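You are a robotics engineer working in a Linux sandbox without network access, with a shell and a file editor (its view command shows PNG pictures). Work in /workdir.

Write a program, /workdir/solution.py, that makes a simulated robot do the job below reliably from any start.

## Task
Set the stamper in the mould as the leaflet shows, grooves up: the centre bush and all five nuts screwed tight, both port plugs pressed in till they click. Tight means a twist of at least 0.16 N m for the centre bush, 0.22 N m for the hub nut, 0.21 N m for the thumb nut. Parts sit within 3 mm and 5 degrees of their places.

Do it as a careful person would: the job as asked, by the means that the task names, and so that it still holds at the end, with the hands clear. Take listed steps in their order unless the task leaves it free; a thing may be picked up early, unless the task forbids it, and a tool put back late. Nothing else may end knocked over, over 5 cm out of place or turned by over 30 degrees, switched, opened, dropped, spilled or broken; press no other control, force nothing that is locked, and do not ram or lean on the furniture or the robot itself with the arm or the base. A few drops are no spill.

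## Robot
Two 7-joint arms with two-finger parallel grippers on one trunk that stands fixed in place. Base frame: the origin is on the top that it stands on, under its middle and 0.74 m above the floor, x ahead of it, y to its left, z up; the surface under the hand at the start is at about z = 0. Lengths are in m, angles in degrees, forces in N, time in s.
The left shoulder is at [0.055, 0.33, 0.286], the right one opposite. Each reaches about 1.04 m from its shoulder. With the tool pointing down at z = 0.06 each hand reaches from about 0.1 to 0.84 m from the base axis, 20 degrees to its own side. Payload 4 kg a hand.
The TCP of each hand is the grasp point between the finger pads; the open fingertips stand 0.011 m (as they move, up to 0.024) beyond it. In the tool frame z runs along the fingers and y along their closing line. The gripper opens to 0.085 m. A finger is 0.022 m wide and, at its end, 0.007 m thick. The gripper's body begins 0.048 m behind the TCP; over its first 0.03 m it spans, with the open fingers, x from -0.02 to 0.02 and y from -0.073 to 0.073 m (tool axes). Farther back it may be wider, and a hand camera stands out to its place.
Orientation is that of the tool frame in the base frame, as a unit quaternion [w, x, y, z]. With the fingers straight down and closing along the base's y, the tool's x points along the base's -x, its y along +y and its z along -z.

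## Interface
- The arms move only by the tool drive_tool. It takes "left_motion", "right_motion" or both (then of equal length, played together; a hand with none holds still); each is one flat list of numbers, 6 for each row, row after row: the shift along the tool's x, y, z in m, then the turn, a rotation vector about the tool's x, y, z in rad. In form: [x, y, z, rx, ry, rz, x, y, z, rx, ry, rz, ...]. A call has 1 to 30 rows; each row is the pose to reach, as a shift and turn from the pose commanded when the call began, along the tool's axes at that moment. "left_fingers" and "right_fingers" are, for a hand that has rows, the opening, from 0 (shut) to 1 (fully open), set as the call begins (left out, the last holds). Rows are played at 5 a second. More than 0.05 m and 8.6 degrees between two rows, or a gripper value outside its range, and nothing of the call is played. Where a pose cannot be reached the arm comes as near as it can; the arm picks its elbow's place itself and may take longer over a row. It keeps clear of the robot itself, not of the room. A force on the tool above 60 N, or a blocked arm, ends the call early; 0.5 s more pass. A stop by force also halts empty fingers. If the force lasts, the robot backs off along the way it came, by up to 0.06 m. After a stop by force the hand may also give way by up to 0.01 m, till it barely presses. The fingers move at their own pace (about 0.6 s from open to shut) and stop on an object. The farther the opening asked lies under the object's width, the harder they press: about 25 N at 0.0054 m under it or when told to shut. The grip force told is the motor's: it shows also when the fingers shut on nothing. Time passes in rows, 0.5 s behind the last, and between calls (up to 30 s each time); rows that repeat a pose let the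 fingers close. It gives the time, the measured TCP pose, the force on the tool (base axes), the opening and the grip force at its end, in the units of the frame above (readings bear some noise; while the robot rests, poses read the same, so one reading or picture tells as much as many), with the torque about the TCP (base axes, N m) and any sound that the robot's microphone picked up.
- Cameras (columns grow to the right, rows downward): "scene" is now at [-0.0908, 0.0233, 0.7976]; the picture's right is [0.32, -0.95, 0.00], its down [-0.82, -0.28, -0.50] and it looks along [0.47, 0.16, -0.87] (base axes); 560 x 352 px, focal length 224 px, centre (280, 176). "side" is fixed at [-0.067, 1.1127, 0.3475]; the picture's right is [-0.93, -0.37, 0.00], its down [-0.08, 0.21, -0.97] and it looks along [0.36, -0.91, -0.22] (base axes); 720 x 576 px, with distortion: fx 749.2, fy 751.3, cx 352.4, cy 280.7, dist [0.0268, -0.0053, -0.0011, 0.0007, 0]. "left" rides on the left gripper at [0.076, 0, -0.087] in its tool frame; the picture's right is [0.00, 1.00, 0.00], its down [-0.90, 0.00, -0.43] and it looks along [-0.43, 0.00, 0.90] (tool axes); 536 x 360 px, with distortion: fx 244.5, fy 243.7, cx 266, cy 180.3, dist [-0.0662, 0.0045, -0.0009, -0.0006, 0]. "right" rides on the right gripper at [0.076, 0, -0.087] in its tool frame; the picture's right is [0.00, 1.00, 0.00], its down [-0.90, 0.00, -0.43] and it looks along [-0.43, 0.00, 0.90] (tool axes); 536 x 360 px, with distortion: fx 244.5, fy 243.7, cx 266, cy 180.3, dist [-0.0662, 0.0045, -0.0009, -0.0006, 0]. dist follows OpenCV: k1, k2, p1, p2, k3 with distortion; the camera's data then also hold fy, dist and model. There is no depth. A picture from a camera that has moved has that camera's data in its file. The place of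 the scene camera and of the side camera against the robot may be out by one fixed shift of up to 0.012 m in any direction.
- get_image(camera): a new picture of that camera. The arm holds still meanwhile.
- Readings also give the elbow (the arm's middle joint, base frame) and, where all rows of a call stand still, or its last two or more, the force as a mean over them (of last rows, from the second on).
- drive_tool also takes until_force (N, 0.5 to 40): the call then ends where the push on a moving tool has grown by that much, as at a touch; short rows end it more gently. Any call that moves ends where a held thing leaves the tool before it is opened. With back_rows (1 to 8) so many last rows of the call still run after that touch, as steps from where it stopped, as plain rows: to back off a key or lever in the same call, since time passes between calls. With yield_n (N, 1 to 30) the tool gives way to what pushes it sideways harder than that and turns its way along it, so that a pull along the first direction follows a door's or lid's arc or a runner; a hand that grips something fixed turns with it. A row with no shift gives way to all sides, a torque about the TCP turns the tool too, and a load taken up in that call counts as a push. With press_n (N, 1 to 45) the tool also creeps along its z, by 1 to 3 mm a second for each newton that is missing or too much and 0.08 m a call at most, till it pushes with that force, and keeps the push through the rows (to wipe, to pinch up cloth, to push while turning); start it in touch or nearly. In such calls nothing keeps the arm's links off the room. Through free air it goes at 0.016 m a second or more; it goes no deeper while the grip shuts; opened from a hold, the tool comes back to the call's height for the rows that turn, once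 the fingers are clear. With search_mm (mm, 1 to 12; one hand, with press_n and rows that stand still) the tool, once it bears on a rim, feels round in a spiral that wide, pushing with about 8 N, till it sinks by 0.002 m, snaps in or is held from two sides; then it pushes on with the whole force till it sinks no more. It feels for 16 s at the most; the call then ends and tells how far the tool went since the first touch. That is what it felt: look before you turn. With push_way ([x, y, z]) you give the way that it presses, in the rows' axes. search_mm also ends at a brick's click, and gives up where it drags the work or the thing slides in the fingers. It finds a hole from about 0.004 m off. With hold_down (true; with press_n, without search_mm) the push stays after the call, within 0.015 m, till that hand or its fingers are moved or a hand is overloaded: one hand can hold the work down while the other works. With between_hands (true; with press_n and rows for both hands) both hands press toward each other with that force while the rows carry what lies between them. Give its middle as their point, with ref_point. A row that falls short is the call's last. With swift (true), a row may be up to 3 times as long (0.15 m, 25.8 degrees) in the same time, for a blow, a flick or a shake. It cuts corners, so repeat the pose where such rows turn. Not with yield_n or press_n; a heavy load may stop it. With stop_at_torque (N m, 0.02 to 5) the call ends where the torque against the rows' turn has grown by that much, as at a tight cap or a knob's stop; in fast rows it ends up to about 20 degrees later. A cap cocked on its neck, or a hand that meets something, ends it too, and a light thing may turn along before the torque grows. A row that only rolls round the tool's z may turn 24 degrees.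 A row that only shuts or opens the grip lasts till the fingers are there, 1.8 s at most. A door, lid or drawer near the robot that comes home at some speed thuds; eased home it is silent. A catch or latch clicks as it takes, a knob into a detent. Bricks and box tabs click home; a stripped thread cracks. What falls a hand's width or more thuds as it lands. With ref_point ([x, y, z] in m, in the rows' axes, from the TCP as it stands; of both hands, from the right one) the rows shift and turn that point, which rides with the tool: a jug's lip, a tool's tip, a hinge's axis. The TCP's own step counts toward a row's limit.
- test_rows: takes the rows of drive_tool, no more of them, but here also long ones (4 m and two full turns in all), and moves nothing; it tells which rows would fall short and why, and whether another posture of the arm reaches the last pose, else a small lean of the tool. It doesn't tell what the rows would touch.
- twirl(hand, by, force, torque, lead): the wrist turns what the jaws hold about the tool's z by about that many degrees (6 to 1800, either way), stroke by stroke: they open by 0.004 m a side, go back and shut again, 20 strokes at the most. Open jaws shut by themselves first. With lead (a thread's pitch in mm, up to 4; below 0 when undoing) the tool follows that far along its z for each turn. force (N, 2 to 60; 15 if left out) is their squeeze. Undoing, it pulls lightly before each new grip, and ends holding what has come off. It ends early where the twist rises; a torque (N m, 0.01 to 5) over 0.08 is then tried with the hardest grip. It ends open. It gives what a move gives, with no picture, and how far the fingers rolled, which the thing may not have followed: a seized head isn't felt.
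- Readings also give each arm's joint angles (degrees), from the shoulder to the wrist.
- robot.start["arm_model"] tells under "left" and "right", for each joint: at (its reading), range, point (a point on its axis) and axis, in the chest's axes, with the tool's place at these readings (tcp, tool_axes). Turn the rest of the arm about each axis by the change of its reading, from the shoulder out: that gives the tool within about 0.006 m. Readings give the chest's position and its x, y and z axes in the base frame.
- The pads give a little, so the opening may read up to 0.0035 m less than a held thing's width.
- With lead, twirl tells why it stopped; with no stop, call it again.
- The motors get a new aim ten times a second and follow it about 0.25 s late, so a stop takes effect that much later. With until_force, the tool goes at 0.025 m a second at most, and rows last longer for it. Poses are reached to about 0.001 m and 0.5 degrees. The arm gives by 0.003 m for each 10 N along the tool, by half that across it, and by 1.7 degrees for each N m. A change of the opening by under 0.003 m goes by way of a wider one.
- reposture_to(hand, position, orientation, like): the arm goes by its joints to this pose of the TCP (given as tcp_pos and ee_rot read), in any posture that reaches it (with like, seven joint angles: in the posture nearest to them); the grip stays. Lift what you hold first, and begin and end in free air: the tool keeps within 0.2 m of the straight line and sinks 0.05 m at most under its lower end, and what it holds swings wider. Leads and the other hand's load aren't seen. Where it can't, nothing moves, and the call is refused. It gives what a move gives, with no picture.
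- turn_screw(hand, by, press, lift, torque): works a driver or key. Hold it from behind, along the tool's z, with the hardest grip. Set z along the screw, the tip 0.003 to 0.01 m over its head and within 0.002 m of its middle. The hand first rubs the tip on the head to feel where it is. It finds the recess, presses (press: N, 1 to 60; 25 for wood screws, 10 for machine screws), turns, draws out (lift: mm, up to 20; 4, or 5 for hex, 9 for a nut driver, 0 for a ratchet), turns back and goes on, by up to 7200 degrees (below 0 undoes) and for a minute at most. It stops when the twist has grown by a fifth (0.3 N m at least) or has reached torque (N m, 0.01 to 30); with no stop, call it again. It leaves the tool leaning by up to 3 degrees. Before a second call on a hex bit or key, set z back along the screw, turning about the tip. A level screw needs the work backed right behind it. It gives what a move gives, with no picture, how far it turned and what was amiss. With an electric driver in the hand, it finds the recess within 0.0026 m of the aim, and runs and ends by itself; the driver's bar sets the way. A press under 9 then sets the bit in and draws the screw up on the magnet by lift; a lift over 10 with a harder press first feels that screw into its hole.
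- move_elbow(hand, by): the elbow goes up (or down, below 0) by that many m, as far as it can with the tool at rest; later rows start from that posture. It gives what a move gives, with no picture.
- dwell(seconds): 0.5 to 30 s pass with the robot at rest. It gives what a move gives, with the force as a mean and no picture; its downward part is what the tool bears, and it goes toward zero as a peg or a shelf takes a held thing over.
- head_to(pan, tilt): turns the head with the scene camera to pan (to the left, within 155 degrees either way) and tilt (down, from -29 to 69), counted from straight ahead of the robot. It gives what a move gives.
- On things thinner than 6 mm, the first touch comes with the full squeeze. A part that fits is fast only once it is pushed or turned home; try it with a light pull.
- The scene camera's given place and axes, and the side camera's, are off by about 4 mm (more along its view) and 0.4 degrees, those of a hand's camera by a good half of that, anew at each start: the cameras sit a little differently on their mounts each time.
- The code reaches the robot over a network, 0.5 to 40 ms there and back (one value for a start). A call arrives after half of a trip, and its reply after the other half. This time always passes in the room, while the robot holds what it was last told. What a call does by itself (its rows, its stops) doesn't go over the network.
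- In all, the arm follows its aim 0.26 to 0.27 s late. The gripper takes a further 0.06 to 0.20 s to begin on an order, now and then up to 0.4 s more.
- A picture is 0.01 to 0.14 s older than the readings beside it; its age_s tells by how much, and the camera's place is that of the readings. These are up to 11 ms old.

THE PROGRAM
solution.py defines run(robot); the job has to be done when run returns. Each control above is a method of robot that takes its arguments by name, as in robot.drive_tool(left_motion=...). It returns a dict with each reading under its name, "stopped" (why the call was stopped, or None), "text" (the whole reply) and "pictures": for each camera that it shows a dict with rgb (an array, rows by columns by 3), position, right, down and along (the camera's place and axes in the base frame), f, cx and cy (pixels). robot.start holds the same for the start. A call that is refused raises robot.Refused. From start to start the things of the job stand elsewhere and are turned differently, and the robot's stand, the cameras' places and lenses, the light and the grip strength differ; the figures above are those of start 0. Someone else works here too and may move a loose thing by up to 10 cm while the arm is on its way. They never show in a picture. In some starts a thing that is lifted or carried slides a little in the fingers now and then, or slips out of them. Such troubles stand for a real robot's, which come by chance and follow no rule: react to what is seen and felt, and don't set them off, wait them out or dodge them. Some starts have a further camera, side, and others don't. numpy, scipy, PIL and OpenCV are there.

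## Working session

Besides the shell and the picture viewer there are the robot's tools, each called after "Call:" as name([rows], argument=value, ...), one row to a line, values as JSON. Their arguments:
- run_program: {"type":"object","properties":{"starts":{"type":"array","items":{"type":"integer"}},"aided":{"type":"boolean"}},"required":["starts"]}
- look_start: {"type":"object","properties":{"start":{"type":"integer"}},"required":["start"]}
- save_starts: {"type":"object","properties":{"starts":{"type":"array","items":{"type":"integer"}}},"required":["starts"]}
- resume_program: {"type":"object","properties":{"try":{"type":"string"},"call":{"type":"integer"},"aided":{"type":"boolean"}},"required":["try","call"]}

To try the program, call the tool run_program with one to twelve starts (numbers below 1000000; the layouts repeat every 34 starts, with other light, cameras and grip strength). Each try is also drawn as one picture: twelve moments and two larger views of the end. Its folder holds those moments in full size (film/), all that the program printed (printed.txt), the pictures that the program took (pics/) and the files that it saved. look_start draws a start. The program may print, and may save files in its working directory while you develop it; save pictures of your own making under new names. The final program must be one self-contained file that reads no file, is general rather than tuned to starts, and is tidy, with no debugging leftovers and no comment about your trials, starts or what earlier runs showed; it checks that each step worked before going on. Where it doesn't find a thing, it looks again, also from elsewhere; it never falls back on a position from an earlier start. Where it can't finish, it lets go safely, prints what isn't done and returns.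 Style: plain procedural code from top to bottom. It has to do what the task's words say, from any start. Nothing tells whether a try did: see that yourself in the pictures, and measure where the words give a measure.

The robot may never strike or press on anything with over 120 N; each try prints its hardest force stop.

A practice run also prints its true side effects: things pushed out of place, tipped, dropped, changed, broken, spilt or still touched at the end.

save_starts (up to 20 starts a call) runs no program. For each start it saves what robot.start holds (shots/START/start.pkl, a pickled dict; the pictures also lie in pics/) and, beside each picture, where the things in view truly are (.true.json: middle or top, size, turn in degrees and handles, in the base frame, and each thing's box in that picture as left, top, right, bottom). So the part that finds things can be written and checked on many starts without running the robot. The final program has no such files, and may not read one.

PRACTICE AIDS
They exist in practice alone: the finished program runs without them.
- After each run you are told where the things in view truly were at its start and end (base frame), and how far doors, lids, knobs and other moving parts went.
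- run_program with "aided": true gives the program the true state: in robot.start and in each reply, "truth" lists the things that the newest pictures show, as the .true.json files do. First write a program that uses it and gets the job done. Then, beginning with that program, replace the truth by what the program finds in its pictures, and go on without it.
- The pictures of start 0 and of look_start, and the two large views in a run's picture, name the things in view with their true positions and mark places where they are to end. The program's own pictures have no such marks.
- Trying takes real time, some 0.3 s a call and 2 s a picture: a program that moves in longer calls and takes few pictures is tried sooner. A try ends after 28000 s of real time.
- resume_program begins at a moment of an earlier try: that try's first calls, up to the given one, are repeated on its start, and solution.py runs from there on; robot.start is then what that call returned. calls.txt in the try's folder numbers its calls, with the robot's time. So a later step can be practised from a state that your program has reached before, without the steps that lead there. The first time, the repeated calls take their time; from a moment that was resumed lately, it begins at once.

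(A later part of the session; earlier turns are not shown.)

```bash
cd /workdir; cat src/3_vision.py src/4_finding.py src/5_handling.py src/6_job.py
```

```text
# ---------------------------------------------------------------------------------------------
# Pictures
# ---------------------------------------------------------------------------------------------

def ramp(values, zero, one):
    return np.clip((values - zero) / (one - zero), 0, 1)


def colour_maps(smooth):
    """How much each pixel looks like each material. The green mat gives the colour balance."""
    level = np.log(smooth + 6)
    red, green, blue = np.moveaxis(level, 2, 0)
    on_mat = (green - red > 0.08) & (green > blue) & (smooth[..., 1] > 50)
    mat = np.median(level[on_mat], 0) if on_mat.mean() > 0.02 else np.log([94, 113, 96])
    red, green, blue = np.moveaxis(level - mat, 2, 0)
    warm, cool, light = red - green - 0.21, blue - green - 0.1, np.max([red, green, blue], 0)
    hue, chroma = angle_of(cool, warm), np.hypot(warm, cool)
    maps = {'mat': ramp(warm, -0.07, -0.13) * ramp(cool, 0.12, 0.04) * ramp(light, -1.3, -0.9),
            'red': ramp(chroma, 0.3, 0.5) * ramp(abs(hue), 30, 20),
            'blue': ramp(chroma, 0.3, 0.45) * ramp(abs(hue - 128), 42, 30),
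            'orange': ramp(chroma, 0.3, 0.45) * ramp(abs(hue + 40), 21, 14),
            'brass': ramp(chroma, 0.25, 0.4) * ramp(abs(hue + 72), 22, 14)}
    grey = (1 - maps['mat']) * ramp(chroma, 0.45, 0.3)
    maps.update(black=grey * ramp(light, 0.2, -0.4), pale=grey * ramp(light, 0.05, 0.35),
                steel=grey * ramp(light, -0.8, -0.4))
    return maps


def make_view(picture, pose):
    """A picture with its camera's pose and the maps that things are matched against."""
    smooth = cv2.GaussianBlur(picture['rgb'].astype(np.float32), (0, 0), 0.7)
    view = dict(picture=picture, pose=pose, smooth=smooth, maps=colour_maps(smooth))
    view['free'] = np.pad(np.ones(np.subtract(smooth.shape[:2], 6), np.uint8), 3)
    return view


def hand_view(hand, picture, gap):
    view = make_view(picture, camera_pose(picture) @ state[hand]['camera error'])
    view['tool'] = tool_pose(picture)
    for piece in hand_pieces(gap)[:8] + [block((-20, 20), (-30, 30), (-50, -70))]:
        corners = project(view, placed(view['tool'], piece[piece[:, 2] > -0.076]))
        cv2.fillConvexPoly(view['free'], cv2.convexHull(corners.round().astype(np.int32)), 0)
    view['free'] = cv2.erode(view['free'], np.ones((5, 5), np.uint8))
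    return view


def snap(hand):
    picture = state['robot'].get_image(camera=hand)['pictures'][hand]
    return hand_view(hand, picture, reading(hand, 'finger_gap'))


def project(view, points):
    """Pixels of points in the base frame."""
    picture = view['picture']
    seen = (points - view['pose'][:3, 3]) @ view['pose'][:3, :3]
    depth = np.maximum(seen[..., 2], 0.5 * length(seen[..., :2]) + 1e-6)
    x, y = seen[..., 0] / depth, seen[..., 1] / depth
    k1, k2, p1, p2 = picture.get('dist', np.zeros(4))[:4]
    square = x * x + y * y
    gain = 1 + square * (k1 + square * k2)
    x, y = (x * gain + 2 * p1 * x * y + p2 * (square + 2 * x * x),
            y * gain + 2 * p2 * x * y + p1 * (square + 2 * y * y))
    return np.stack([picture['f'] * x + picture['cx'], picture.get('fy', picture['f']) * y + picture['cy']], -1)


def sample(image, pixels):
    pixels = (pixels + 0.5).astype(int)
    return image[pixels[..., 1].clip(0, image.shape[0] - 1), pixels[..., 0].clip(0, image.shape[1] - 1)]


# ---------------------------------------------------------------------------------------------
# How the things look: their edges, and places on and beside them whose colour is known
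# ---------------------------------------------------------------------------------------------

def covered(kind, eye, points, grow, behind_too=False):
    """Whether a round part, grown by so many mm, lies between the eye and each point."""
    hit = np.zeros(len(points), bool)
    way = points - eye + 1e-9
    profile = PARTS[kind]['profile']
    for (r0, z0), (r1, z1) in zip(profile, profile[1:]):
        if z1 - z0 > max(0, -2 * grow):
            ends = (np.array([[z0 - grow], [z1 + grow]]) * MM - eye[2]) / way[:, 2]
            near, far = ends.min(0).clip(0), ends.max(0).clip(None, np.inf if behind_too else 1)
            share = (-(way[:, :2] @ eye[:2]) / dot(way[:, :2], way[:, :2])).clip(near, far)
            hit |= (near < far) & (length(eye[:2] + share[:, None] * way[:, :2]) < (min(r0, r1) + grow) * MM)
    return hit


def outline(kind, eye):
    """The edges of a thing that show from the eye, as points with tangents, in its own frame."""
    if kind == 'mould':
        edges = [rectangle(120, 160, PLATE_TOP, 12)]
        edges += [circle(x, y, PLATE_TOP, r, n) for x, y in PORTS.values() for r, n in ((16, 24), (4.7, 10))]
        edges += [circle(x, y, PLATE_TOP, 7.5) for x, y in PILLAR_HOLES]
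        if not any(thing['kind'] == 'stamper' and thing.get('seated') for thing in state['things']):
            edges += [circle(0, 0, PLATEN_TOP, 86, 48), circle(0, 0, PLATEN_TOP, 15.6)]
        return np.vstack(edges)
    if kind in TRAY_SLOTS:
        return rectangle(130, 52, TRAY_TOP, 6)
    if kind == 'ring':
        outer = circle(0, 0, 12, 106, 96)
        lugs = np.vstack([circle(x, y, 12, 13.5, 24) for x, y in STUDS])
        return np.vstack([outer[abs(abs(outer[:, 0]) - abs(outer[:, 1])) > 0.02], circle(0, 0, 12, 88, 72),
                          lugs[length(lugs[:, :2]) > 0.109]] + [circle(x, y, 12, 5.2, 12) for x, y in STUDS])
    profile, bore = PARTS[kind]['profile'], PARTS[kind]['bore']
    edges = [circle(0, 0, z, r, int(np.clip(2 * r, 8, 72))) for r, z in profile]
    if bore:
        edges += [circle(0, 0, z, bore, 16) for z in (0, profile[-1][1])]
    for (r0, z0), (r1, z1) in zip(profile, profile[1:]):
        if z1 - z0 >= 5 and length(eye[:2]) > r0 * MM:
            spread = np.degrees(np.arccos(r0 * MM / length(eye[:2])))
            for a in angle_of(eye[1], eye[0]) + np.array([spread, -spread]):
                edges.append(line((r0 * cos(a), r0 * sin(a), z0), (r1 * cos(a), r1 * sin(a), z1),
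                                  int((z1 - z0) / 4)))
    edges = np.vstack(edges)
    return edges[~covered(kind, eye, edges[:, :3], -0.05)]


def probes(kind, eye):
    """Groups of points in a thing's frame: (points, material, weight). The weights add up to 1 at best."""
    if kind == 'mould':
        return ([(circle(x, y, PLATE_TOP, 10, 8), colour, 0.25) for colour, (x, y) in PORTS.items()]
                + [(rectangle(110, 150, PLATE_TOP, 30), 'mat', -0.5), (rectangle(135, 175, 14, 30), 'mat', 0.5)])
    if kind in TRAY_SLOTS:
        part, *_ = TRAY_SLOTS[kind][0]
        row = np.vstack([circle(x, y, z + 14, 5, 4) for _, x, y, z in TRAY_SLOTS[kind][:4]])
        return [(rectangle(124, 46, TRAY_TOP, 18), 'pale', 0.5), (rectangle(138, 60, TRAY_TOP, 18), 'pale', -0.5),
                (rectangle(138, 60, 14, 30), 'mat', 0.2), (row, PARTS[part]['colour'], 0.3)]
    if kind == 'ring':
        return [(circle(0, 0, 10, 97, 32), 'orange', 0.6),
                (np.vstack([circle(x * 1.04, y * 1.04, 10, 6, 4) for x, y in STUDS]), 'orange', 0.4)]
    if kind == 'stamper':
        return [(circle(0, 0, 1, 93, 32), 'mat', -1), (circle(0, 0, 1, 107, 32), 'mat', 0.6),
                (circle(0, 0, 1, 65, 16), 'steel', 0.4)]
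    middle = np.array([0, 0, height_of(kind) / 2])
    across = unit(np.cross(eye - middle, [1e-3, 0, 1]))
    upward = unit(np.cross(across, eye - middle))
    size = np.hypot(radius_of(kind), middle[2]) + 0.006
    a, b = grid(np.arange(-size, size, radius_of(kind) / 4), np.linspace(-size, size, 19))
    points = middle + a[:, None] * across + b[:, None] * upward
    inside = covered(kind, eye, points, -1, True)
    beside = covered(kind, eye, points, 5, True) & ~covered(kind, eye, points, 1, True)
    colour = PARTS[kind]['colour']
    return [(points[inside], colour, 1), (points[beside], colour, -1)]


# ---------------------------------------------------------------------------------------------
# Matching things to pictures
# ---------------------------------------------------------------------------------------------

def eye_in(view, pose):
    return placed(inverse(pose), view['pose'][:3, 3])[0]


def colour_score(views, kind, poses):
    """For each of a stack of like poses, how well the colours fit the thing standing there."""
    groups = [probes(kind, eye_in(view, poses[len(poses) // 2])) for view in views]
    score = 0
    for same in zip(*groups):
        total = count = 0
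        for view, (points, colour, weight) in zip(views, same):
            pixels = project(view, placed(poses, points[:, :3]))
            free = sample(view['free'], pixels)
            total += weight * (sample(view['maps'][colour], pixels) * free).mean(-1)
            count += free.mean(-1)
        score += total / np.maximum(count, 0.6)
    return score


def edge_pixels(view, pose, edges):
    """Where the edges lie in the base frame and in the picture, and their normals in the picture."""
    points = placed(pose, edges[:, :3])
    pixels = project(view, points)
    tangents = unit(project(view, points + 1e-4 * rotated(pose, edges[:, 3:])) - pixels)
    return points, pixels, tangents[..., ::-1] * [1, -1]


def measure_edges(view, kind, pose, reach):
    """Seeks each edge of the thing across itself, so many pixels either way.

    Gives the points found, how their pixels move with them, how far off they are, and how many
    points were in view.
    """
    points, pixels, normals = edge_pixels(view, pose, outline(kind, eye_in(view, pose)))
    steps = np.arange(-reach - 0.5, reach + 0.51, 0.25)
    spots = (pixels[:, None] + normals[:, None] * steps[:, None]).astype(np.float32)
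    colours = cv2.remap(view['smooth'], spots[..., 0], spots[..., 1], cv2.INTER_CUBIC)
    slope, steps = length(colours[:, 4:] - colours[:, :-4]), steps[2:-2]
    before, here, after = slope[:, :-2], slope[:, 1:-1], slope[:, 2:]
    peaks = here * ((here >= before) & (here > after)) * sample(view['free'], spots[:, 3:-3])
    best = np.arange(len(points)), np.argmax(peaks * np.exp(-(steps[1:-1] / reach) ** 2), 1)
    bend = np.minimum(before[best] - 2 * here[best] + after[best], -1e-6)
    offsets = steps[1:-1][best[1]] + 0.125 * (before[best] - after[best]) / bend
    in_view = sample(view['free'], pixels) > 0
    found = in_view & (peaks[best] > 4)
    moves = np.stack([dot(project(view, points + step) - pixels, normals) for step in 1e-5 * np.eye(3)], 1) / 1e-5
    return points[found], moves[found], offsets[found], in_view.sum()


def sensitivity(frame, points, moves):
    """How the edges move in the picture as the points shift along and turn about a frame's axes."""
    return np.c_[moves @ frame[:3, :3], np.cross(points - frame[:3, 3], moves) @ frame[:3, :3]]


def robust_step(matrix, offsets, spread, so_far, scale):
    """The step that best explains the offsets, heedless of strays, given how far it is likely to go."""
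    matrix, weights = matrix * spread, 1 / (1 + (offsets / (3 * scale)) ** 2)
    for _ in range(6):
        step = np.linalg.solve((matrix.T * weights) @ matrix + np.eye(len(spread)),
                               (matrix.T * weights) @ offsets - so_far / (spread + 1e-12))
        weights = 1 / (1 + ((offsets - matrix @ step) / scale) ** 2) ** 2
    return step * spread


def refine(views, kind, pose, spread, reaches=(5, 3, 2, 1.5), frame=None):
    """Lays a thing's edges on those in the pictures.

    spread tells how far it may be out, along (mm) and about (degrees) the axes of the frame.
    Gives the pose, the share of the edges in view that fit, and the share that is in view.
    """
    frame = shift(*pose[:3, 3]) if frame is None else frame
    spread = np.r_[np.multiply(spread[:3], MM), np.radians(spread[3:])]
    start, total = pose, np.zeros(6)
    for reach in reaches:
        points, moves, offsets, in_view = zip(*[measure_edges(view, kind, pose, reach) for view in views])
        matrix, offsets = sensitivity(frame, np.vstack(points), np.vstack(moves)), np.concatenate(offsets)
        step = robust_step(matrix, offsets, spread, total, reach / 2)
        total += step
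        pose = frame @ nudge(total) @ inverse(frame) @ start
    count = sum(len(outline(kind, eye_in(view, pose))) for view in views)
    return pose, (abs(offsets - matrix @ step) < 0.7).sum() / max(sum(in_view), 8), sum(in_view) / count


def calibrate(views, mould):
    """Finds how a hand's camera sits on its mount, and the mould, from views of it from all round."""
    spread = np.array([20, 20, 0, 0, 0, 50, 5, 5, 5, 8, 8, 8]) * MM
    cameras, start, total = [view['pose'] for view in views], mould, np.zeros(12)
    for reach in (10, 8, 6, 4, 3, 2, 1.5, 1.5):
        found = [measure_edges(view, 'mould', mould, reach) for view in views]
        matrix = np.vstack([np.c_[sensitivity(mould, points, moves), -sensitivity(view['pose'], points, moves)]
                            for view, (points, moves, _, _) in zip(views, found)])
        offsets = np.concatenate([offsets for _, _, offsets, _ in found])
        step = robust_step(matrix, offsets, spread, total, reach / 2)
        total += step
        mould = start @ nudge(total[:6])
        for view, camera in zip(views, cameras):
            view['pose'] = camera @ nudge(total[6:])
    fit = (abs(offsets - matrix @ step) < 0.7).sum() / max(sum(count for *_, count in found), 200)
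    return nudge(total[6:]), mould, fit


def sweep_large(views, kind, xs, ys, z, yaws):
    """The best place of a large flat thing in a stretch of the bench, and its score."""
    x, y, yaw = grid(np.arange(*xs, 0.012), np.arange(*ys, 0.012), yaws)
    poses = shift(x, y, z) @ turn('z', yaw)
    scores = np.concatenate([colour_score(views, kind, part) for part in np.array_split(poses, len(x) // 4000 + 1)])
    x, y, yaw = grid(*[np.arange(-0.009, 0.01, 0.003)] * 2, np.arange(-4, 5, 2) if len(yaws) > 1 else [0])
    poses = np.concatenate([shift(x, y) @ pose @ turn('z', yaw) for pose in poses[np.argsort(-scores)[:6]]])
    scores = colour_score(views, kind, poses)
    return poses[np.argmax(scores)], scores.max()


# ---------------------------------------------------------------------------------------------
# Looking for things
# ---------------------------------------------------------------------------------------------

def look_at(point, distance, slant=0, hands=HANDS, unlike=()):
    """Brings a hand's camera to see the point at about that slant, from another side than the views in `unlike`."""
    azimuth, lean = grid(np.arange(0, 360, 15), np.arange(-25, 26, 10))
    aim = 23 if slant else 10
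    sight = np.array([-sin(aim), 0, cos(aim)])
    poses = shift(*point) @ attitude(azimuth, lean) @ shift(*-(CAMERA_MOUNT[:3, 3] + distance * sight))
    sights = rotated(poses, sight)
    cost = abs(np.degrees(np.arccos(-sights[:, 2])) - slant) / 8
    for view in unlike:
        cost += 8 * ramp(sights @ unit(point - view['pose'][:3, 3]), cos(1.7 * slant + 1), 1)
    maps = relief([0.02, 0])
    sight_lines = point - sights[:, None] * np.arange(0.04, distance, 0.01)[:, None]
    cost += 4 * (sight_lines[..., 2] < height_at(maps[1], sight_lines)).any(1)
    costs = np.array([cost + strain(hand, shift(z=-0.01) @ poses, [FULL_GAP], maps[:1]) + effort(hand, poses)
                      + 2 * state[hand]['parked'] for hand in hands])
    for _ in range(12):
        which, best = np.unravel_index(np.argmin(costs), costs.shape)
        if np.isinf(costs[which, best]):
            break
        if travel(hands[which], poses[best], FULL_GAP):
            return snap(hands[which])
        costs[which] += 3 * (angle_between(poses, poses[best]) < 35)
        costs[which, best] = np.inf
    return None


def head_view():
    picture = state['robot'].get_image(camera='scene')['pictures']['scene']
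    return make_view(picture, camera_pose(picture))


def sight_mould():
    """The mould's rough pose from the head's camera, or None."""
    for pan in (None, 0, 25, -25):
        if pan is not None:
            state['readings'] = state['robot'].head_to(pan=pan, tilt=60)
        view = head_view()
        pose, score = sweep_large([view], 'mould', (0.2, 0.6), (-0.55, 0.55), 0, np.arange(-24, 25, 8))
        pose, fit, _ = refine([view], 'mould', pose, (10, 10, 0, 0, 0, 4), (3, 2, 1.5))
        if score > 0.65 and fit > 0.6:
            return pose
    return None


def calibrate_hand(hand):
    """Views the mould from several sides, which fixes its pose and that of the hand's camera."""
    mould, views = state['mould'], []
    for x, y in ((0, 0.055), (0, -0.055), (-0.03, 0), (0.04, 0), (0, 0.03 * SIDE[hand])):
        view = look_at(placed(mould['pose'], [x, y, 0.04])[0], 0.23, 27, [hand], views)
        views += [view] if view else []
        if len(views) >= 3:
            x, y = mould['pose'][:2, 3]
            rough, _ = sweep_large(views, 'mould', (x - 0.036, x + 0.037), (y - 0.036, y + 0.037), 0,
                                   yaw_of(mould['pose']) + np.array([-3, 3]))
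            error, pose, fit = calibrate([dict(view) for view in views], rough)
            if fit > 0.7:
                state[hand]['camera error'] = error
                return pose
    return None


# ---------------------------------------------------------------------------------------------
# Choosing how to take a part
# ---------------------------------------------------------------------------------------------

def open_gap(kind):
    return (PARTS[kind]['width'] + 11) * MM


def grip_on(kind, lean, lying):
    """The tool's pose in the part's frame, the fingers at this angle to the part's axis.

    Where the part lies on the bench before or after, the pads reach no deeper than its flank.
    """
    low, high = np.multiply(PARTS[kind]['zone'], MM)
    frame = np.eye(4)
    if abs(lean) > 90:
        frame, lean = shift(z=height_of(kind)) @ turn('y', 180), wrap(lean + 180)
        low, high = max(0.003, height_of(kind) - high), height_of(kind) - low
    along, across = cos(lean) + 1e-6, abs(sin(lean)) + 1e-6
    depth = 0.012
    if lying:
        depth = min(depth, (radius_of(kind) - 0.0015 - PAD_HALF_WIDTH * along) / across)
    below = min(depth / along, PAD_HALF_WIDTH / across)
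    above = min((PAD_LENGTH - depth) / along, PAD_HALF_WIDTH / across)
    z = max((low + high + below - above) / 2, low + depth * along + PAD_HALF_WIDTH * across)
    return frame @ shift(z=z) @ attitude(0, lean) @ shift(z=depth - fingertip(PARTS[kind]['width'] * MM))


def is_lying(pose):
    return 20 < tilt_of(pose) < 160


def like_poses(kind, pose):
    """The same pose of a part, spun about its axis in the ways that leave it looking the same."""
    if kind == 'ring':
        return pose @ turn('z', np.arange(0, 360, 90))
    level = shift(*pose[:3, 3]) @ turn('z', angle_of(pose[1, 2], pose[0, 2])) @ turn('y', tilt_of(pose))
    return level @ turn('z', np.arange(0, 360, 180 if is_lying(pose) else 12))


def plans(part, goals):
    """Ways to bring the part to one of the goals, best first: (hand, tool at the pick, tool at the goal)."""
    kind = part['kind']
    lying = is_lying(part['pose']) or is_lying(goals[0])
    if kind == 'ring':
        grips = [(abs(lean), shift(x=0.097) @ turn('z', side) @ grip_on(kind, lean, False))
                 for side in (90, -90) for lean in (0, 12, -12, 24, -24)]
    elif lying:
        grips = [(0, grip_on(kind, side * lean, True)) for side in (1, -1) for lean in range(20, 161, 5)]
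    else:
        grips = [(abs(lean), grip_on(kind, lean + 180 * (tilt_of(part['pose']) > 90), False))
                 for lean in range(-40, 41, 8) if abs(lean) < 30 or kind != 'stamper']
    starts = like_poses(kind, part['pose'])
    maps = relief([0.002, 0.006, 0.012], without=part)
    gaps = [PARTS[kind]['width'] * MM, open_gap(kind)]
    options = []
    for hand in HANDS:
        for lean, grip in grips:
            picks, places = starts @ grip, goals @ grip
            pick_cost = strain(hand, picks, gaps, maps) + effort(hand, picks)
            if np.isinf(pick_cost).all():
                continue
            place_cost = strain(hand, places, gaps, maps)
            for i in np.flatnonzero(np.isfinite(pick_cost)):
                total = pick_cost[i] + place_cost + effort(hand, places, picks[i])
                total += lean / 8 + 1.5 * state[hand]['parked']
                options += [(total[j], hand, picks[i], places[j]) for j in np.argsort(total)[:12:3]]
    options = [option for option in options if option[0] < 60]
    for _ in range(25):
        if not options:
            return
        options.sort(key=lambda option: option[0])
        _, hand, pick, place = options.pop(0)
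        yield hand, pick, place
        options = [(cost + (h == hand) * (0.2 + 1.2 * (angle_between(a, pick) < 20) + 0.6 * (angle_between(b, place) < 20)),
                    h, a, b) for cost, h, a, b in options]


def above(pose, by):
    return shift(z=by) @ pose


def reach_for(part, goals):
    """Brings a hand over the part, ready to take it to a goal. Gives the hand and its pose for the pick."""
    kind = part['kind']
    for hand, pick, place in plans(part, goals):
        part['in hand'] = inverse(pick) @ part['pose']
        carry = next(routes(hand, above(pick, 0.04), above(place, 0.05), PARTS[kind]['width'] * MM, part), None)
        top = placed(part['pose'], np.vstack(pieces(kind)))[:, 2].max()
        hover = above(pick, top + 0.05 - pick[2, 3])
        if carry is not None and travel(hand, hover, open_gap(kind), then=([pick], carry, [place])):
            return hand, pick
    return None, None


# ---------------------------------------------------------------------------------------------
# The job
# ---------------------------------------------------------------------------------------------

def wake_up(robot):
    state.clear()
    state.update(robot=robot, readings=robot.start, mould=dict(kind='mould', pose=None))
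    state['things'] = [state['mould']]
    for hand in HANDS:
        shoulder = np.array(robot.start['arm_model'][hand]['point'][0]) * [1, 1, 0] + robot.start['chest position']
        state[hand] = {'shoulder': shoulder, 'camera error': np.eye(4), 'gap': FULL_GAP, 'load': None, 'parked': False}
        take_over_pose(hand, 0.001)
        state[hand]['bias'] = reading(hand, 'tcp_pos') - state[hand]['pose'][:3, 3]
    for hand in sorted(HANDS, key=lambda hand: -SIDE[hand] * state[hand]['pose'][1, 3]):
        park(hand)


def find_mould():
    """Finds the mould, and sets both hands' cameras right by it."""
    mould = state['mould']
    mould['pose'] = sight_mould()
    if mould['pose'] is None:
        return False
    poses = [calibrate_hand(hand) for hand in HANDS]
    if any(pose is None for pose in poses):
        return False
    mould['pose'] = between(*poses, 0.5)
    return True
```

```bash
cd /workdir; cat dev/h_base.py dev/x1.py dev/off.py dev/build.sh
```

```text
# ---- dev harness ----
import time, pickle, traceback
np.set_printoptions(precision=1,suppress=True,linewidth=200)
LOG=open('log.txt','w'); T0=time.time(); DEV={'n':0,'truth':None,'t':{}}
def log(*a): print('%4d %4d'%(state.get('readings',{}).get('clock',0),time.time()-T0),*a,file=LOG,flush=True)
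def short(s):
    for a,b in (("the force on the tool changed by as much as was asked; the commanded pose now lies on the row's line, as far along as the tool got",'TOUCH'),('; the commanded pose is now the measured one',' =M'),('it sank and bears again, or is held from two sides','SANK'),('hand out of reach, approached as far as the arm can','OOR'),('tool went since the first touch','went'),('the twist at the wrist rose to the torque asked for','TORQUE')): s=s.replace(a,b)
    return s
def extra(r): return short(' | '.join(l for l in r['text'].split('\n') if l and not l.startswith(('left_','right_','chest','head pan','clock','left joints','right joints','stops so','truth'))))
class Spy:
    def __init__(s,r): s._r=r; s.start=r.start; s.Refused=r.Refused; DEV['truth']=r.start.get('truth')
    def __getattr__(s,n):
        def f(**k):
            t=time.time()
            if t-T0>DEV.get('limit',400): raise TimeoutError('dev limit')
            try: r=getattr(s._r,n)(**k)
            except s.Refused as e: log('REFUSED',n,e); raise
            DEV['n']+=1; d=DEV['t'].setdefault(n,[0,0]); d[0]+=1; d[1]+=time.time()-t
            if n=='get_image': DEV['truth']=r.get('truth')
            elif n=='test_rows':
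                if any('fall short' in x for x in r): log('   test:',[str(v)[:130] for x,v in r.items() if 'fall short' in x])
            elif extra(r): log('   ! #%d'%DEV['n'],extra(r)[:330])
            return r
        return f
def brief(h): return f"p={position_of(h)*1000} F={reading(h,'wrist_force')} M={np.round(reading(h,'moment')*100)} gap={reading(h,'finger_gap')*1000:.1f} g={reading(h,'grip_force')}"
def pstr(P): return 'None' if P is None else f"{P[:3,3]*1000} tilt {tilt_of(P):.1f} yaw {yaw_of(P):.1f}"
NAMES={'bush':'centre bush','stamper':'nickel stamper','hub nut':'hub nut','pin':'centre pin','sleeve':'spacer sleeve','ring':'clamp ring','thumb nut':'thumb nut','pillar':'guide pillar','red plug':'red port plug','blue plug':'blue port plug'}
def true_near(kind,p):
    T=[t for t in DEV['truth'] or [] if t['name']==NAMES.get(kind)]
    return min(T,key=lambda t:length(np.array(t['centre'])-p)) if T else None
def tstr(kind,p):
    t=true_near(kind,p); return 'no truth' if t is None else f"T={np.array(t['centre'])*1000} yaw {t['yaw']} tilt {t['tilt']}"
_snap=snap
def snap(hand):
    v=_snap(hand); p={k:x for k,x in v['picture'].items() if k!='rgb'}
    pickle.dump(dict(hand=hand,picture=p,png=cv2.imencode('.png',v['picture']['rgb'][...,::-1])[1],err=state[hand]['camera error'],gap=float(reading(hand,'finger_gap')),truth=DEV['truth'],tag=DEV.get('tag'),things=[dict(t) for t in state['things']],load=state[hand]['load'],by=[f.name for f in traceback.extract_stack()[-6:-1]]),open('v%04d.pkl'%DEV['n'],'wb'))
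    return v

def run(robot):
    try: exp(Spy(robot))
    except Exception: log(traceback.format_exc())
    log(DEV['t'])
def exp(robot):
    wake_up(robot); log('parked',[state[h]['bias']*1000 for h in HANDS]); log(find_mould(),pstr(state['mould']['pose'])); M=state['mould']['pose']
    P={}
    for t in robot.start['truth']:
        k=[a for a,b in NAMES.items() if b==t['name']][0]; c=t['centre']
        th=dict(kind=k,pose=shift(c[0],c[1],t['foot_top_z'][0])@turn('z',t['yaw'])); state['things'].append(th); P.setdefault(k,[]).append(th)
    state['things']+=[dict(kind='sleeve tray',pose=P['sleeve'][1]['pose']@shift(0,-.025,-.026)),dict(kind='nut tray',pose=P['thumb nut'][2]['pose']@shift(0,-.025,-.026))]
    def T(h,k): snap(h); return tstr(k,state[h]['pose'][:3,3])+' #%d'%DEV['n']
    def get(part,seat,photo):
        k=part['kind']; DEV['tag']=k; t=time.time(); h,pick=reach_for(part,like_poses(k,seat)); log(k,h,to_polar(h,pick),'joints',reading(h,'joint angles'),T(h,k))
        d=np.array(true_near(k,middle_of(part))['centre'])-middle_of(part); pick=shift(d[0],d[1])@pick; log('moved',d*1000)
        lower(h,pick); set_fingers(h,0); log('grip',brief(h),T(h,k)); state[h]['load']=part; rise(h,.05); log('lift',brief(h),T(h,k))
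        if photo:
            o=OTHER[h]; c=np.array([.36,0.12*SIDE[h],.22]); z=c[2]-.02-(.02 if k in('pin',) else 0); d=.26 if k in('stamper','ring') else .19
            A=90*SIDE[h]-SIDE[h]*np.arange(0,60,10); Q=shift(c[0],c[1],z)@attitude(A+180,-65)@shift(*-(CAMERA_MOUNT[:3,3]+d*np.array([-sin(25),0,cos(25)]))); st=strain(o,Q,[.085],relief([.02],part)); i=np.argmin(st); log(st)
            travel(h,shift(*c)@attitude(A[i]+(0 if k!='ring' else 0))); state[h]['parked']=True
            log(travel(o,Q[i],FULL_GAP)); snap(o); log('photo',DEV['n'],T(h,k),brief(h))
            if k in('hub nut','sleeve'):
                glide(o,state[o]['pose']@shift(z=-.06)); glide(h,state[h]['pose']@turn('z',-90*np.sign(-to_polar(h,state[h]['pose'])[3]))); snap(o); log('photo2',DEV['n'],T(h,k))
            state[h]['parked']=False
        return h
    def put(h,part,seat,hov,extra_=0.002):
        k=part['kind']; G=like_poses(k,seat)@inverse(part['in hand']); gaps=[PARTS[k]['width']*MM,open_gap(k)]
        g=G[np.argmin(strain(h,G,gaps,relief([.002,.006,.012],part))+effort(h,G))]
        travel(h,above(g,hov+.01)); lower(h,above(g,hov)); log('over',(position_of(h)-g[:3,3])*1000,T(h,k))
        s=lower(h,above(g,-extra_),step=.003,until_force=6); log('down',(position_of(h)-g[:3,3])*1000,brief(h),T(h,k))
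        if position_of(h)[2]-g[2,3]>0.004:
            drive(h,[state[h]['pose']]*2,press_n=10,search_mm=3); log('search',(position_of(h)-g[:3,3])*1000,brief(h),T(h,k))
        return g
    def rel(h,part,seat):
        set_fingers(h,open_gap(part['kind'])); state[h]['load']=None; part['pose']=seat; part['seated']=True; log('open',T(h,part['kind']))
    def away(h,part): rise(h,.06); log('left',T(h,part['kind']))
    def at(x,y,z): return M@shift(x*MM,y*MM,z*MM)
    def screw(h,part,lead,mode):
        k=part['kind']; w=PARTS[k]['width']*MM
        for i in range(12):
            j=reading(h,'joint angles')[6]; al=state['readings'][f"{h} joints allow a turn about the tool's z of"]
            tw=to_polar(h,state[h]['pose'])[3]; n=int(abs(150-tw)/23)+1
            t=state['readings']['clock']; drive(h,state[h]['pose']@turn('z',-(150-tw)*np.arange(1,n+1)/n)); t1=state['readings']['clock']
            g=set_fingers(h,w-0.003); b=brief(h); a=np.arange(1,14)*23.
            s=drive(h,shift(z=-lead*a/360*MM)@state[h]['pose']@turn('z',a),stop_at_torque=0.12,**mode); log('stroke',j,al,round(t1-t,1),b[b.index('F'):],'->',brief(h),T(h,k))
            if s: break
            set_fingers(h,w+0.008)
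        r=state['readings']=robot.twirl(hand=h,by=200,force=15,torque=0.35,lead=lead); log('twirl',brief(h),T(h,k)); take_over_pose(h,.001)
    key=round(P['stamper'][0]['pose'][0,3]*1000)
    J={421:[('red plug',at(-45,135,16),.018),('pillar',at(85,135,10),.025)],434:[('bush',at(0,0,33),.032),('pin',at(0,0,45),.05)],484:[('sleeve',at(82,82,28),.06),('thumb nut',at(82,-82,79),.009)],482:[('hub nut',at(0,50,58),.012),('stamper',at(0,0,72),.01)]}
    for k,seat,hov in J[key]:
        p=P[k][0]; h=get(p,seat,True); put(h,p,seat,hov); rel(h,p,seat); away(h,p)
import sys,pickle,glob,json,time; sys.path.insert(0,'/workdir/dev')
from sol import *
import sol, geo
np.set_printoptions(precision=2,suppress=True,linewidth=200)
def reset():
    state.clear(); state['mould']=dict(kind='mould',pose=None); state['things']=[state['mould']]
    for h in HANDS: state[h]={'shoulder':np.array([.06,.33*SIDE[h],.286]),'camera error':np.eye(4),'load':None}
    for h in HANDS: state[h]['pose']=from_polar(h,[.42,105*SIDE[h],.28,0,0,0])
def draw(view,items,sc=2,crop=None,mask=True):
    im=view['picture']['rgb'][...,::-1].copy()
    if mask: im[cv2.morphologyEx(view['free'],cv2.MORPH_GRADIENT,np.ones((2,2)))>0]=(255,128,0)
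    im=cv2.resize(im,None,fx=sc,fy=sc,interpolation=cv2.INTER_CUBIC)
    for i,(kind,pose) in enumerate(items):
        for u in project(view,placed(pose,outline(kind,eye_in(view,pose))[:,:3])): cv2.circle(im,tuple(int(v) for v in ((u+.5)*sc-.5)*16),16,[(0,255,0),(255,0,255),(0,255,255)][i%3],-1,cv2.LINE_AA,4)
    if crop is not None:
        c,r=crop; im=cv2.getRectSubPix(im,(int(2*r*sc),int(2*r*sc)),(float(c[0]*sc),float(c[1]*sc)))
    return im
def tile(ims,n,f='/tmp/m.png'):
    h=max(i.shape[0] for i in ims); w=max(i.shape[1] for i in ims); W=np.zeros((h*-(-len(ims)//n),w*n,3),np.uint8)
    for k,i in enumerate(ims): W[h*(k//n):h*(k//n)+i.shape[0],w*(k%n):w*(k%n)+i.shape[1]]=i
    cv2.imwrite(f,W)
reset()
def lv(f,things=True):
    d=pickle.load(open(f,'rb')); d['picture']['rgb']=cv2.imdecode(d['png'],1)[...,::-1].copy(); state[d['hand']]['camera error']=d['err']
    if things: state['things']=d['things']; state['mould']=d['things'][0]
    v=hand_view(d['hand'],d['picture'],d['gap']); v['d']=d; return v
cd /workdir; cat src/[0-9]_*.py > dev/sol.py; cat dev/sol.py "$@" > solution.py
```

Call:
run_program(starts=[1,0,2,15], aided=true)

```text
start 1: the program ran to its end; ended at 128 s after 87 calls; force stops 0; side effects: none; picture: runs/016_start1/film.png
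truly, at the start (base frame, m): guide pillar middle [0.259, 0.482, 0.053], turned 81.0 degrees; guide pillar middle [0.249, 0.423, 0.053], turned 81.0 degrees; nickel stamper middle [0.421, 0.343, 0.051], turned 87.0 degrees; centre pin middle [0.239, 0.364, 0.042], turned 81.0 degrees; clamp ring middle [0.433, -0.243, 0.031], turned -90.0 degrees; spacer sleeve middle [0.201, 0.441, 0.042], turned 81.0 degrees; spacer sleeve middle [0.193, 0.391, 0.042], turned 81.0 degrees; spacer sleeve middle [0.185, 0.342, 0.042], turned 81.0 degrees; spacer sleeve middle [0.177, 0.293, 0.042], turned 81.0 degrees; centre bush middle [0.236, 0.283, 0.053], turned -11.0 degrees; hub nut middle [0.233, -0.234, 0.033], turned 85.0 degrees; thumb nut middle [0.186, -0.18, 0.034], turned 85.0 degrees; thumb nut middle [0.181, -0.23, 0.034], turned 85.0 degrees; thumb nut middle [0.177, -0.279, 0.034], turned 85.0 degrees; thumb nut middle [0.173, -0.329, 0.034], turned 85.0 degrees; red port plug middle [0.414, -0.421, 0.017], turned -57.0 degrees
truly, at the end (base frame, m): guide pillar middle [0.445, 0.165, 0.055], turned 144.0 degrees; guide pillar middle [0.249, 0.423, 0.053], turned 81.0 degrees; nickel stamper middle [0.421, 0.343, 0.051], turned 87.0 degrees; centre pin middle [0.239, 0.364, 0.042], turned 81.0 degrees; clamp ring middle [0.433, -0.243, 0.031], turned -90.0 degrees; spacer sleeve middle [0.201, 0.441, 0.042], turned 81.0 degrees; spacer sleeve middle [0.193, 0.391, 0.042], turned 81.0 degrees; spacer sleeve middle [0.185, 0.342, 0.042], turned 81.0 degrees; spacer sleeve middle [0.177, 0.293, 0.042], turned 81.0 degrees; centre bush middle [0.236, 0.283, 0.053], turned -11.0 degrees; hub nut middle [0.233, -0.234, 0.033], turned 85.0 degrees; thumb nut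 middle [0.186, -0.18, 0.034], turned 85.0 degrees; thumb nut middle [0.181, -0.23, 0.034], turned 85.0 degrees; thumb nut middle [0.177, -0.279, 0.034], turned 85.0 degrees; thumb nut middle [0.173, -0.329, 0.034], turned 85.0 degrees; red port plug middle [0.314, 0.165, 0.036], turned 168.0 degrees

start 0: the program ran to its end; ended at 133 s after 87 calls; force stops 0; side effects: none; picture: runs/016_start0/film.png
truly, at the start (base frame, m): guide pillar middle [0.234, 0.635, 0.053], turned 78.0 degrees; guide pillar middle [0.221, 0.577, 0.053], turned 78.0 degrees; nickel stamper middle [0.434, 0.537, 0.051], turned 85.0 degrees; centre pin middle [0.209, 0.518, 0.042], turned 78.0 degrees; clamp ring middle [0.446, -0.091, 0.031], turned -90.0 degrees; spacer sleeve middle [0.175, 0.597, 0.042], turned 78.0 degrees; spacer sleeve middle [0.164, 0.548, 0.042], turned 78.0 degrees; spacer sleeve middle [0.153, 0.499, 0.042], turned 78.0 degrees; spacer sleeve middle [0.142, 0.451, 0.042], turned 78.0 degrees; centre bush middle [0.189, 0.428, 0.053], turned 146.0 degrees; hub nut middle [0.296, -0.081, 0.033], turned -120.0 degrees; thumb nut middle [0.241, -0.005, 0.034], turned 91.0 degrees; thumb nut middle [0.241, -0.055, 0.034], turned 91.0 degrees; thumb nut middle [0.242, -0.105, 0.034], turned 91.0 degrees; thumb nut middle [0.242, -0.155, 0.034], turned 91.0 degrees; red port plug middle [0.326, -0.235, 0.028], turned 32.0 degrees
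truly, at the end (base frame, m): guide pillar middle [0.234, 0.635, 0.053], turned 78.0 degrees; guide pillar middle [0.221, 0.577, 0.053], turned 78.0 degrees; nickel stamper middle [0.434, 0.537, 0.051], turned 85.0 degrees; centre pin middle [0.359, 0.23, 0.066], turned 130.0 degrees; clamp ring middle [0.446, -0.091, 0.031], turned -90.0 degrees; spacer sleeve middle [0.175, 0.597, 0.042], turned 78.0 degrees; spacer sleeve middle [0.164, 0.548, 0.042], turned 78.0 degrees; spacer sleeve middle [0.153, 0.499, 0.042], turned 78.0 degrees; spacer sleeve middle [0.142, 0.451, 0.042], turned 78.0 degrees; centre bush middle [0.359, 0.23, 0.06], turned -40.0 degrees; hub nut middle [0.296, -0.081, 0.033], turned -120.0 degrees; thumb nut middle [0.241, -0.005, 0.034], turned 91.0 degrees; thumb nut middle [0.241, -0.055, 0.034], turned 91.0 degrees; thumb nut middle [0.242, -0.105, 0.034], turned 91.0 degrees; thumb nut middle [0.242, -0.155, 0.034], turned 91.0 degrees; red port plug middle [0.326, -0.235, 0.028], turned 32.0 degrees

start 2: the program ran to its end; ended at 149 s after 92 calls; force stops 0; side effects: none; picture: runs/016_start2/film.png
truly, at the start (base frame, m): guide pillar middle [0.202, 0.264, 0.053], turned 112.0 degrees; guide pillar middle [0.224, 0.208, 0.053], turned 112.0 degrees; nickel stamper middle [0.484, 0.18, 0.051], turned 86.0 degrees; centre pin middle [0.246, 0.152, 0.042], turned 112.0 degrees; clamp ring middle [0.476, -0.513, 0.031], turned -89.0 degrees; spacer sleeve middle [0.173, 0.199, 0.042], turned 112.0 degrees; spacer sleeve middle [0.192, 0.152, 0.042], turned 112.0 degrees; spacer sleeve middle [0.21, 0.106, 0.042], turned 112.0 degrees; spacer sleeve middle [0.229, 0.059, 0.042], turned 112.0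 degrees; centre bush middle [0.273, 0.088, 0.053], turned 112.0 degrees; hub nut middle [0.292, -0.436, 0.033], turned 91.0 degrees; thumb nut middle [0.239, -0.387, 0.034], turned 91.0 degrees; thumb nut middle [0.24, -0.437, 0.034], turned 91.0 degrees; thumb nut middle [0.241, -0.487, 0.034], turned 91.0 degrees; thumb nut middle [0.242, -0.537, 0.034], turned 91.0 degrees; red port plug middle [0.414, -0.345, 0.017], turned -42.0 degrees
truly, at the end (base frame, m): guide pillar middle [0.202, 0.264, 0.053], turned 112.0 degrees; guide pillar middle [0.224, 0.208, 0.053], turned 112.0 degrees; nickel stamper middle [0.484, 0.18, 0.051], turned 86.0 degrees; centre pin middle [0.246, 0.152, 0.042], turned 112.0 degrees; clamp ring middle [0.476, -0.513, 0.031], turned -89.0 degrees; spacer sleeve middle [0.441, -0.088, 0.044], turned -68.0 degrees; spacer sleeve middle [0.192, 0.152, 0.042], turned 112.0 degrees; spacer sleeve middle [0.21, 0.106, 0.042], turned 112.0 degrees; spacer sleeve middle [0.229, 0.059, 0.042], turned 112.0 degrees; centre bush middle [0.273, 0.088, 0.053], turned 112.0 degrees; hub nut middle [0.292, -0.436, 0.033], turned 91.0 degrees; thumb nut middle [0.441, -0.252, 0.087], turned 174.0 degrees; thumb nut middle [0.24, -0.437, 0.034], turned 91.0 degrees; thumb nut middle [0.241, -0.487, 0.034], turned 91.0 degrees; thumb nut middle [0.242, -0.537, 0.034], turned 91.0 degrees; red port plug middle [0.414, -0.345, 0.017], turned -42.0 degrees

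start 15: the program ran to its end; ended at 122 s after 89 calls; force stops 0; side effects: none; picture: runs/016_start15/film.png
truly, at the start (base frame, m): guide pillar middle [0.289, 0.224, 0.053], turned 63.0 degrees; guide pillar middle [0.263, 0.171, 0.053], turned 63.0 degrees; nickel stamper middle [0.482, 0.173, 0.051], turned 86.0 degrees; centre pin middle [0.236, 0.117, 0.042], turned 63.0 degrees; clamp ring middle [0.49, -0.51, 0.031], turned -87.0 degrees; spacer sleeve middle [0.222, 0.202, 0.042], turned 63.0 degrees; spacer sleeve middle [0.2, 0.158, 0.042], turned 63.0 degrees; spacer sleeve middle [0.177, 0.113, 0.042], turned 63.0 degrees; spacer sleeve middle [0.155, 0.068, 0.042], turned 63.0 degrees; centre bush middle [0.25, 0.251, 0.053], turned 128.0 degrees; hub nut middle [0.288, -0.476, 0.033], turned -92.0 degrees; thumb nut middle [0.238, -0.402, 0.034], turned 85.0 degrees; thumb nut middle [0.233, -0.452, 0.034], turned 85.0 degrees; thumb nut middle [0.229, -0.502, 0.034], turned 85.0 degrees; thumb nut middle [0.224, -0.552, 0.034], turned 85.0 degrees; red port plug middle [0.355, -0.369, 0.011], turned -176.0 degrees
truly, at the end (base frame, m): guide pillar middle [0.289, 0.224, 0.053], turned 63.0 degrees; guide pillar middle [0.263, 0.171, 0.053], turned 63.0 degrees; nickel stamper middle [0.488, 0.087, 0.037], turned 80.0 degrees; centre pin middle [0.236, 0.117, 0.042], turned 63.0 degrees; clamp ring middle [0.49, -0.51, 0.031], turned -87.0 degrees; spacer sleeve middle [0.222, 0.202, 0.042], turned 63.0 degrees; spacer sleeve middle [0.2, 0.158, 0.042], turned 63.0 degrees; spacer sleeve middle [0.177, 0.113, 0.042], turned 63.0 degrees; spacer sleeve middle [0.155, 0.068, 0.042], turned 63.0 degrees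; centre bush middle [0.25, 0.251, 0.053], turned 128.0 degrees; hub nut middle [0.359, -0.12, 0.065], turned -133.0 degrees; thumb nut middle [0.238, -0.402, 0.034], turned 85.0 degrees; thumb nut middle [0.233, -0.452, 0.034], turned 85.0 degrees; thumb nut middle [0.229, -0.502, 0.034], turned 85.0 degrees; thumb nut middle [0.224, -0.552, 0.034], turned 85.0 degrees; red port plug middle [0.355, -0.369, 0.011], turned -176.0 degrees
```

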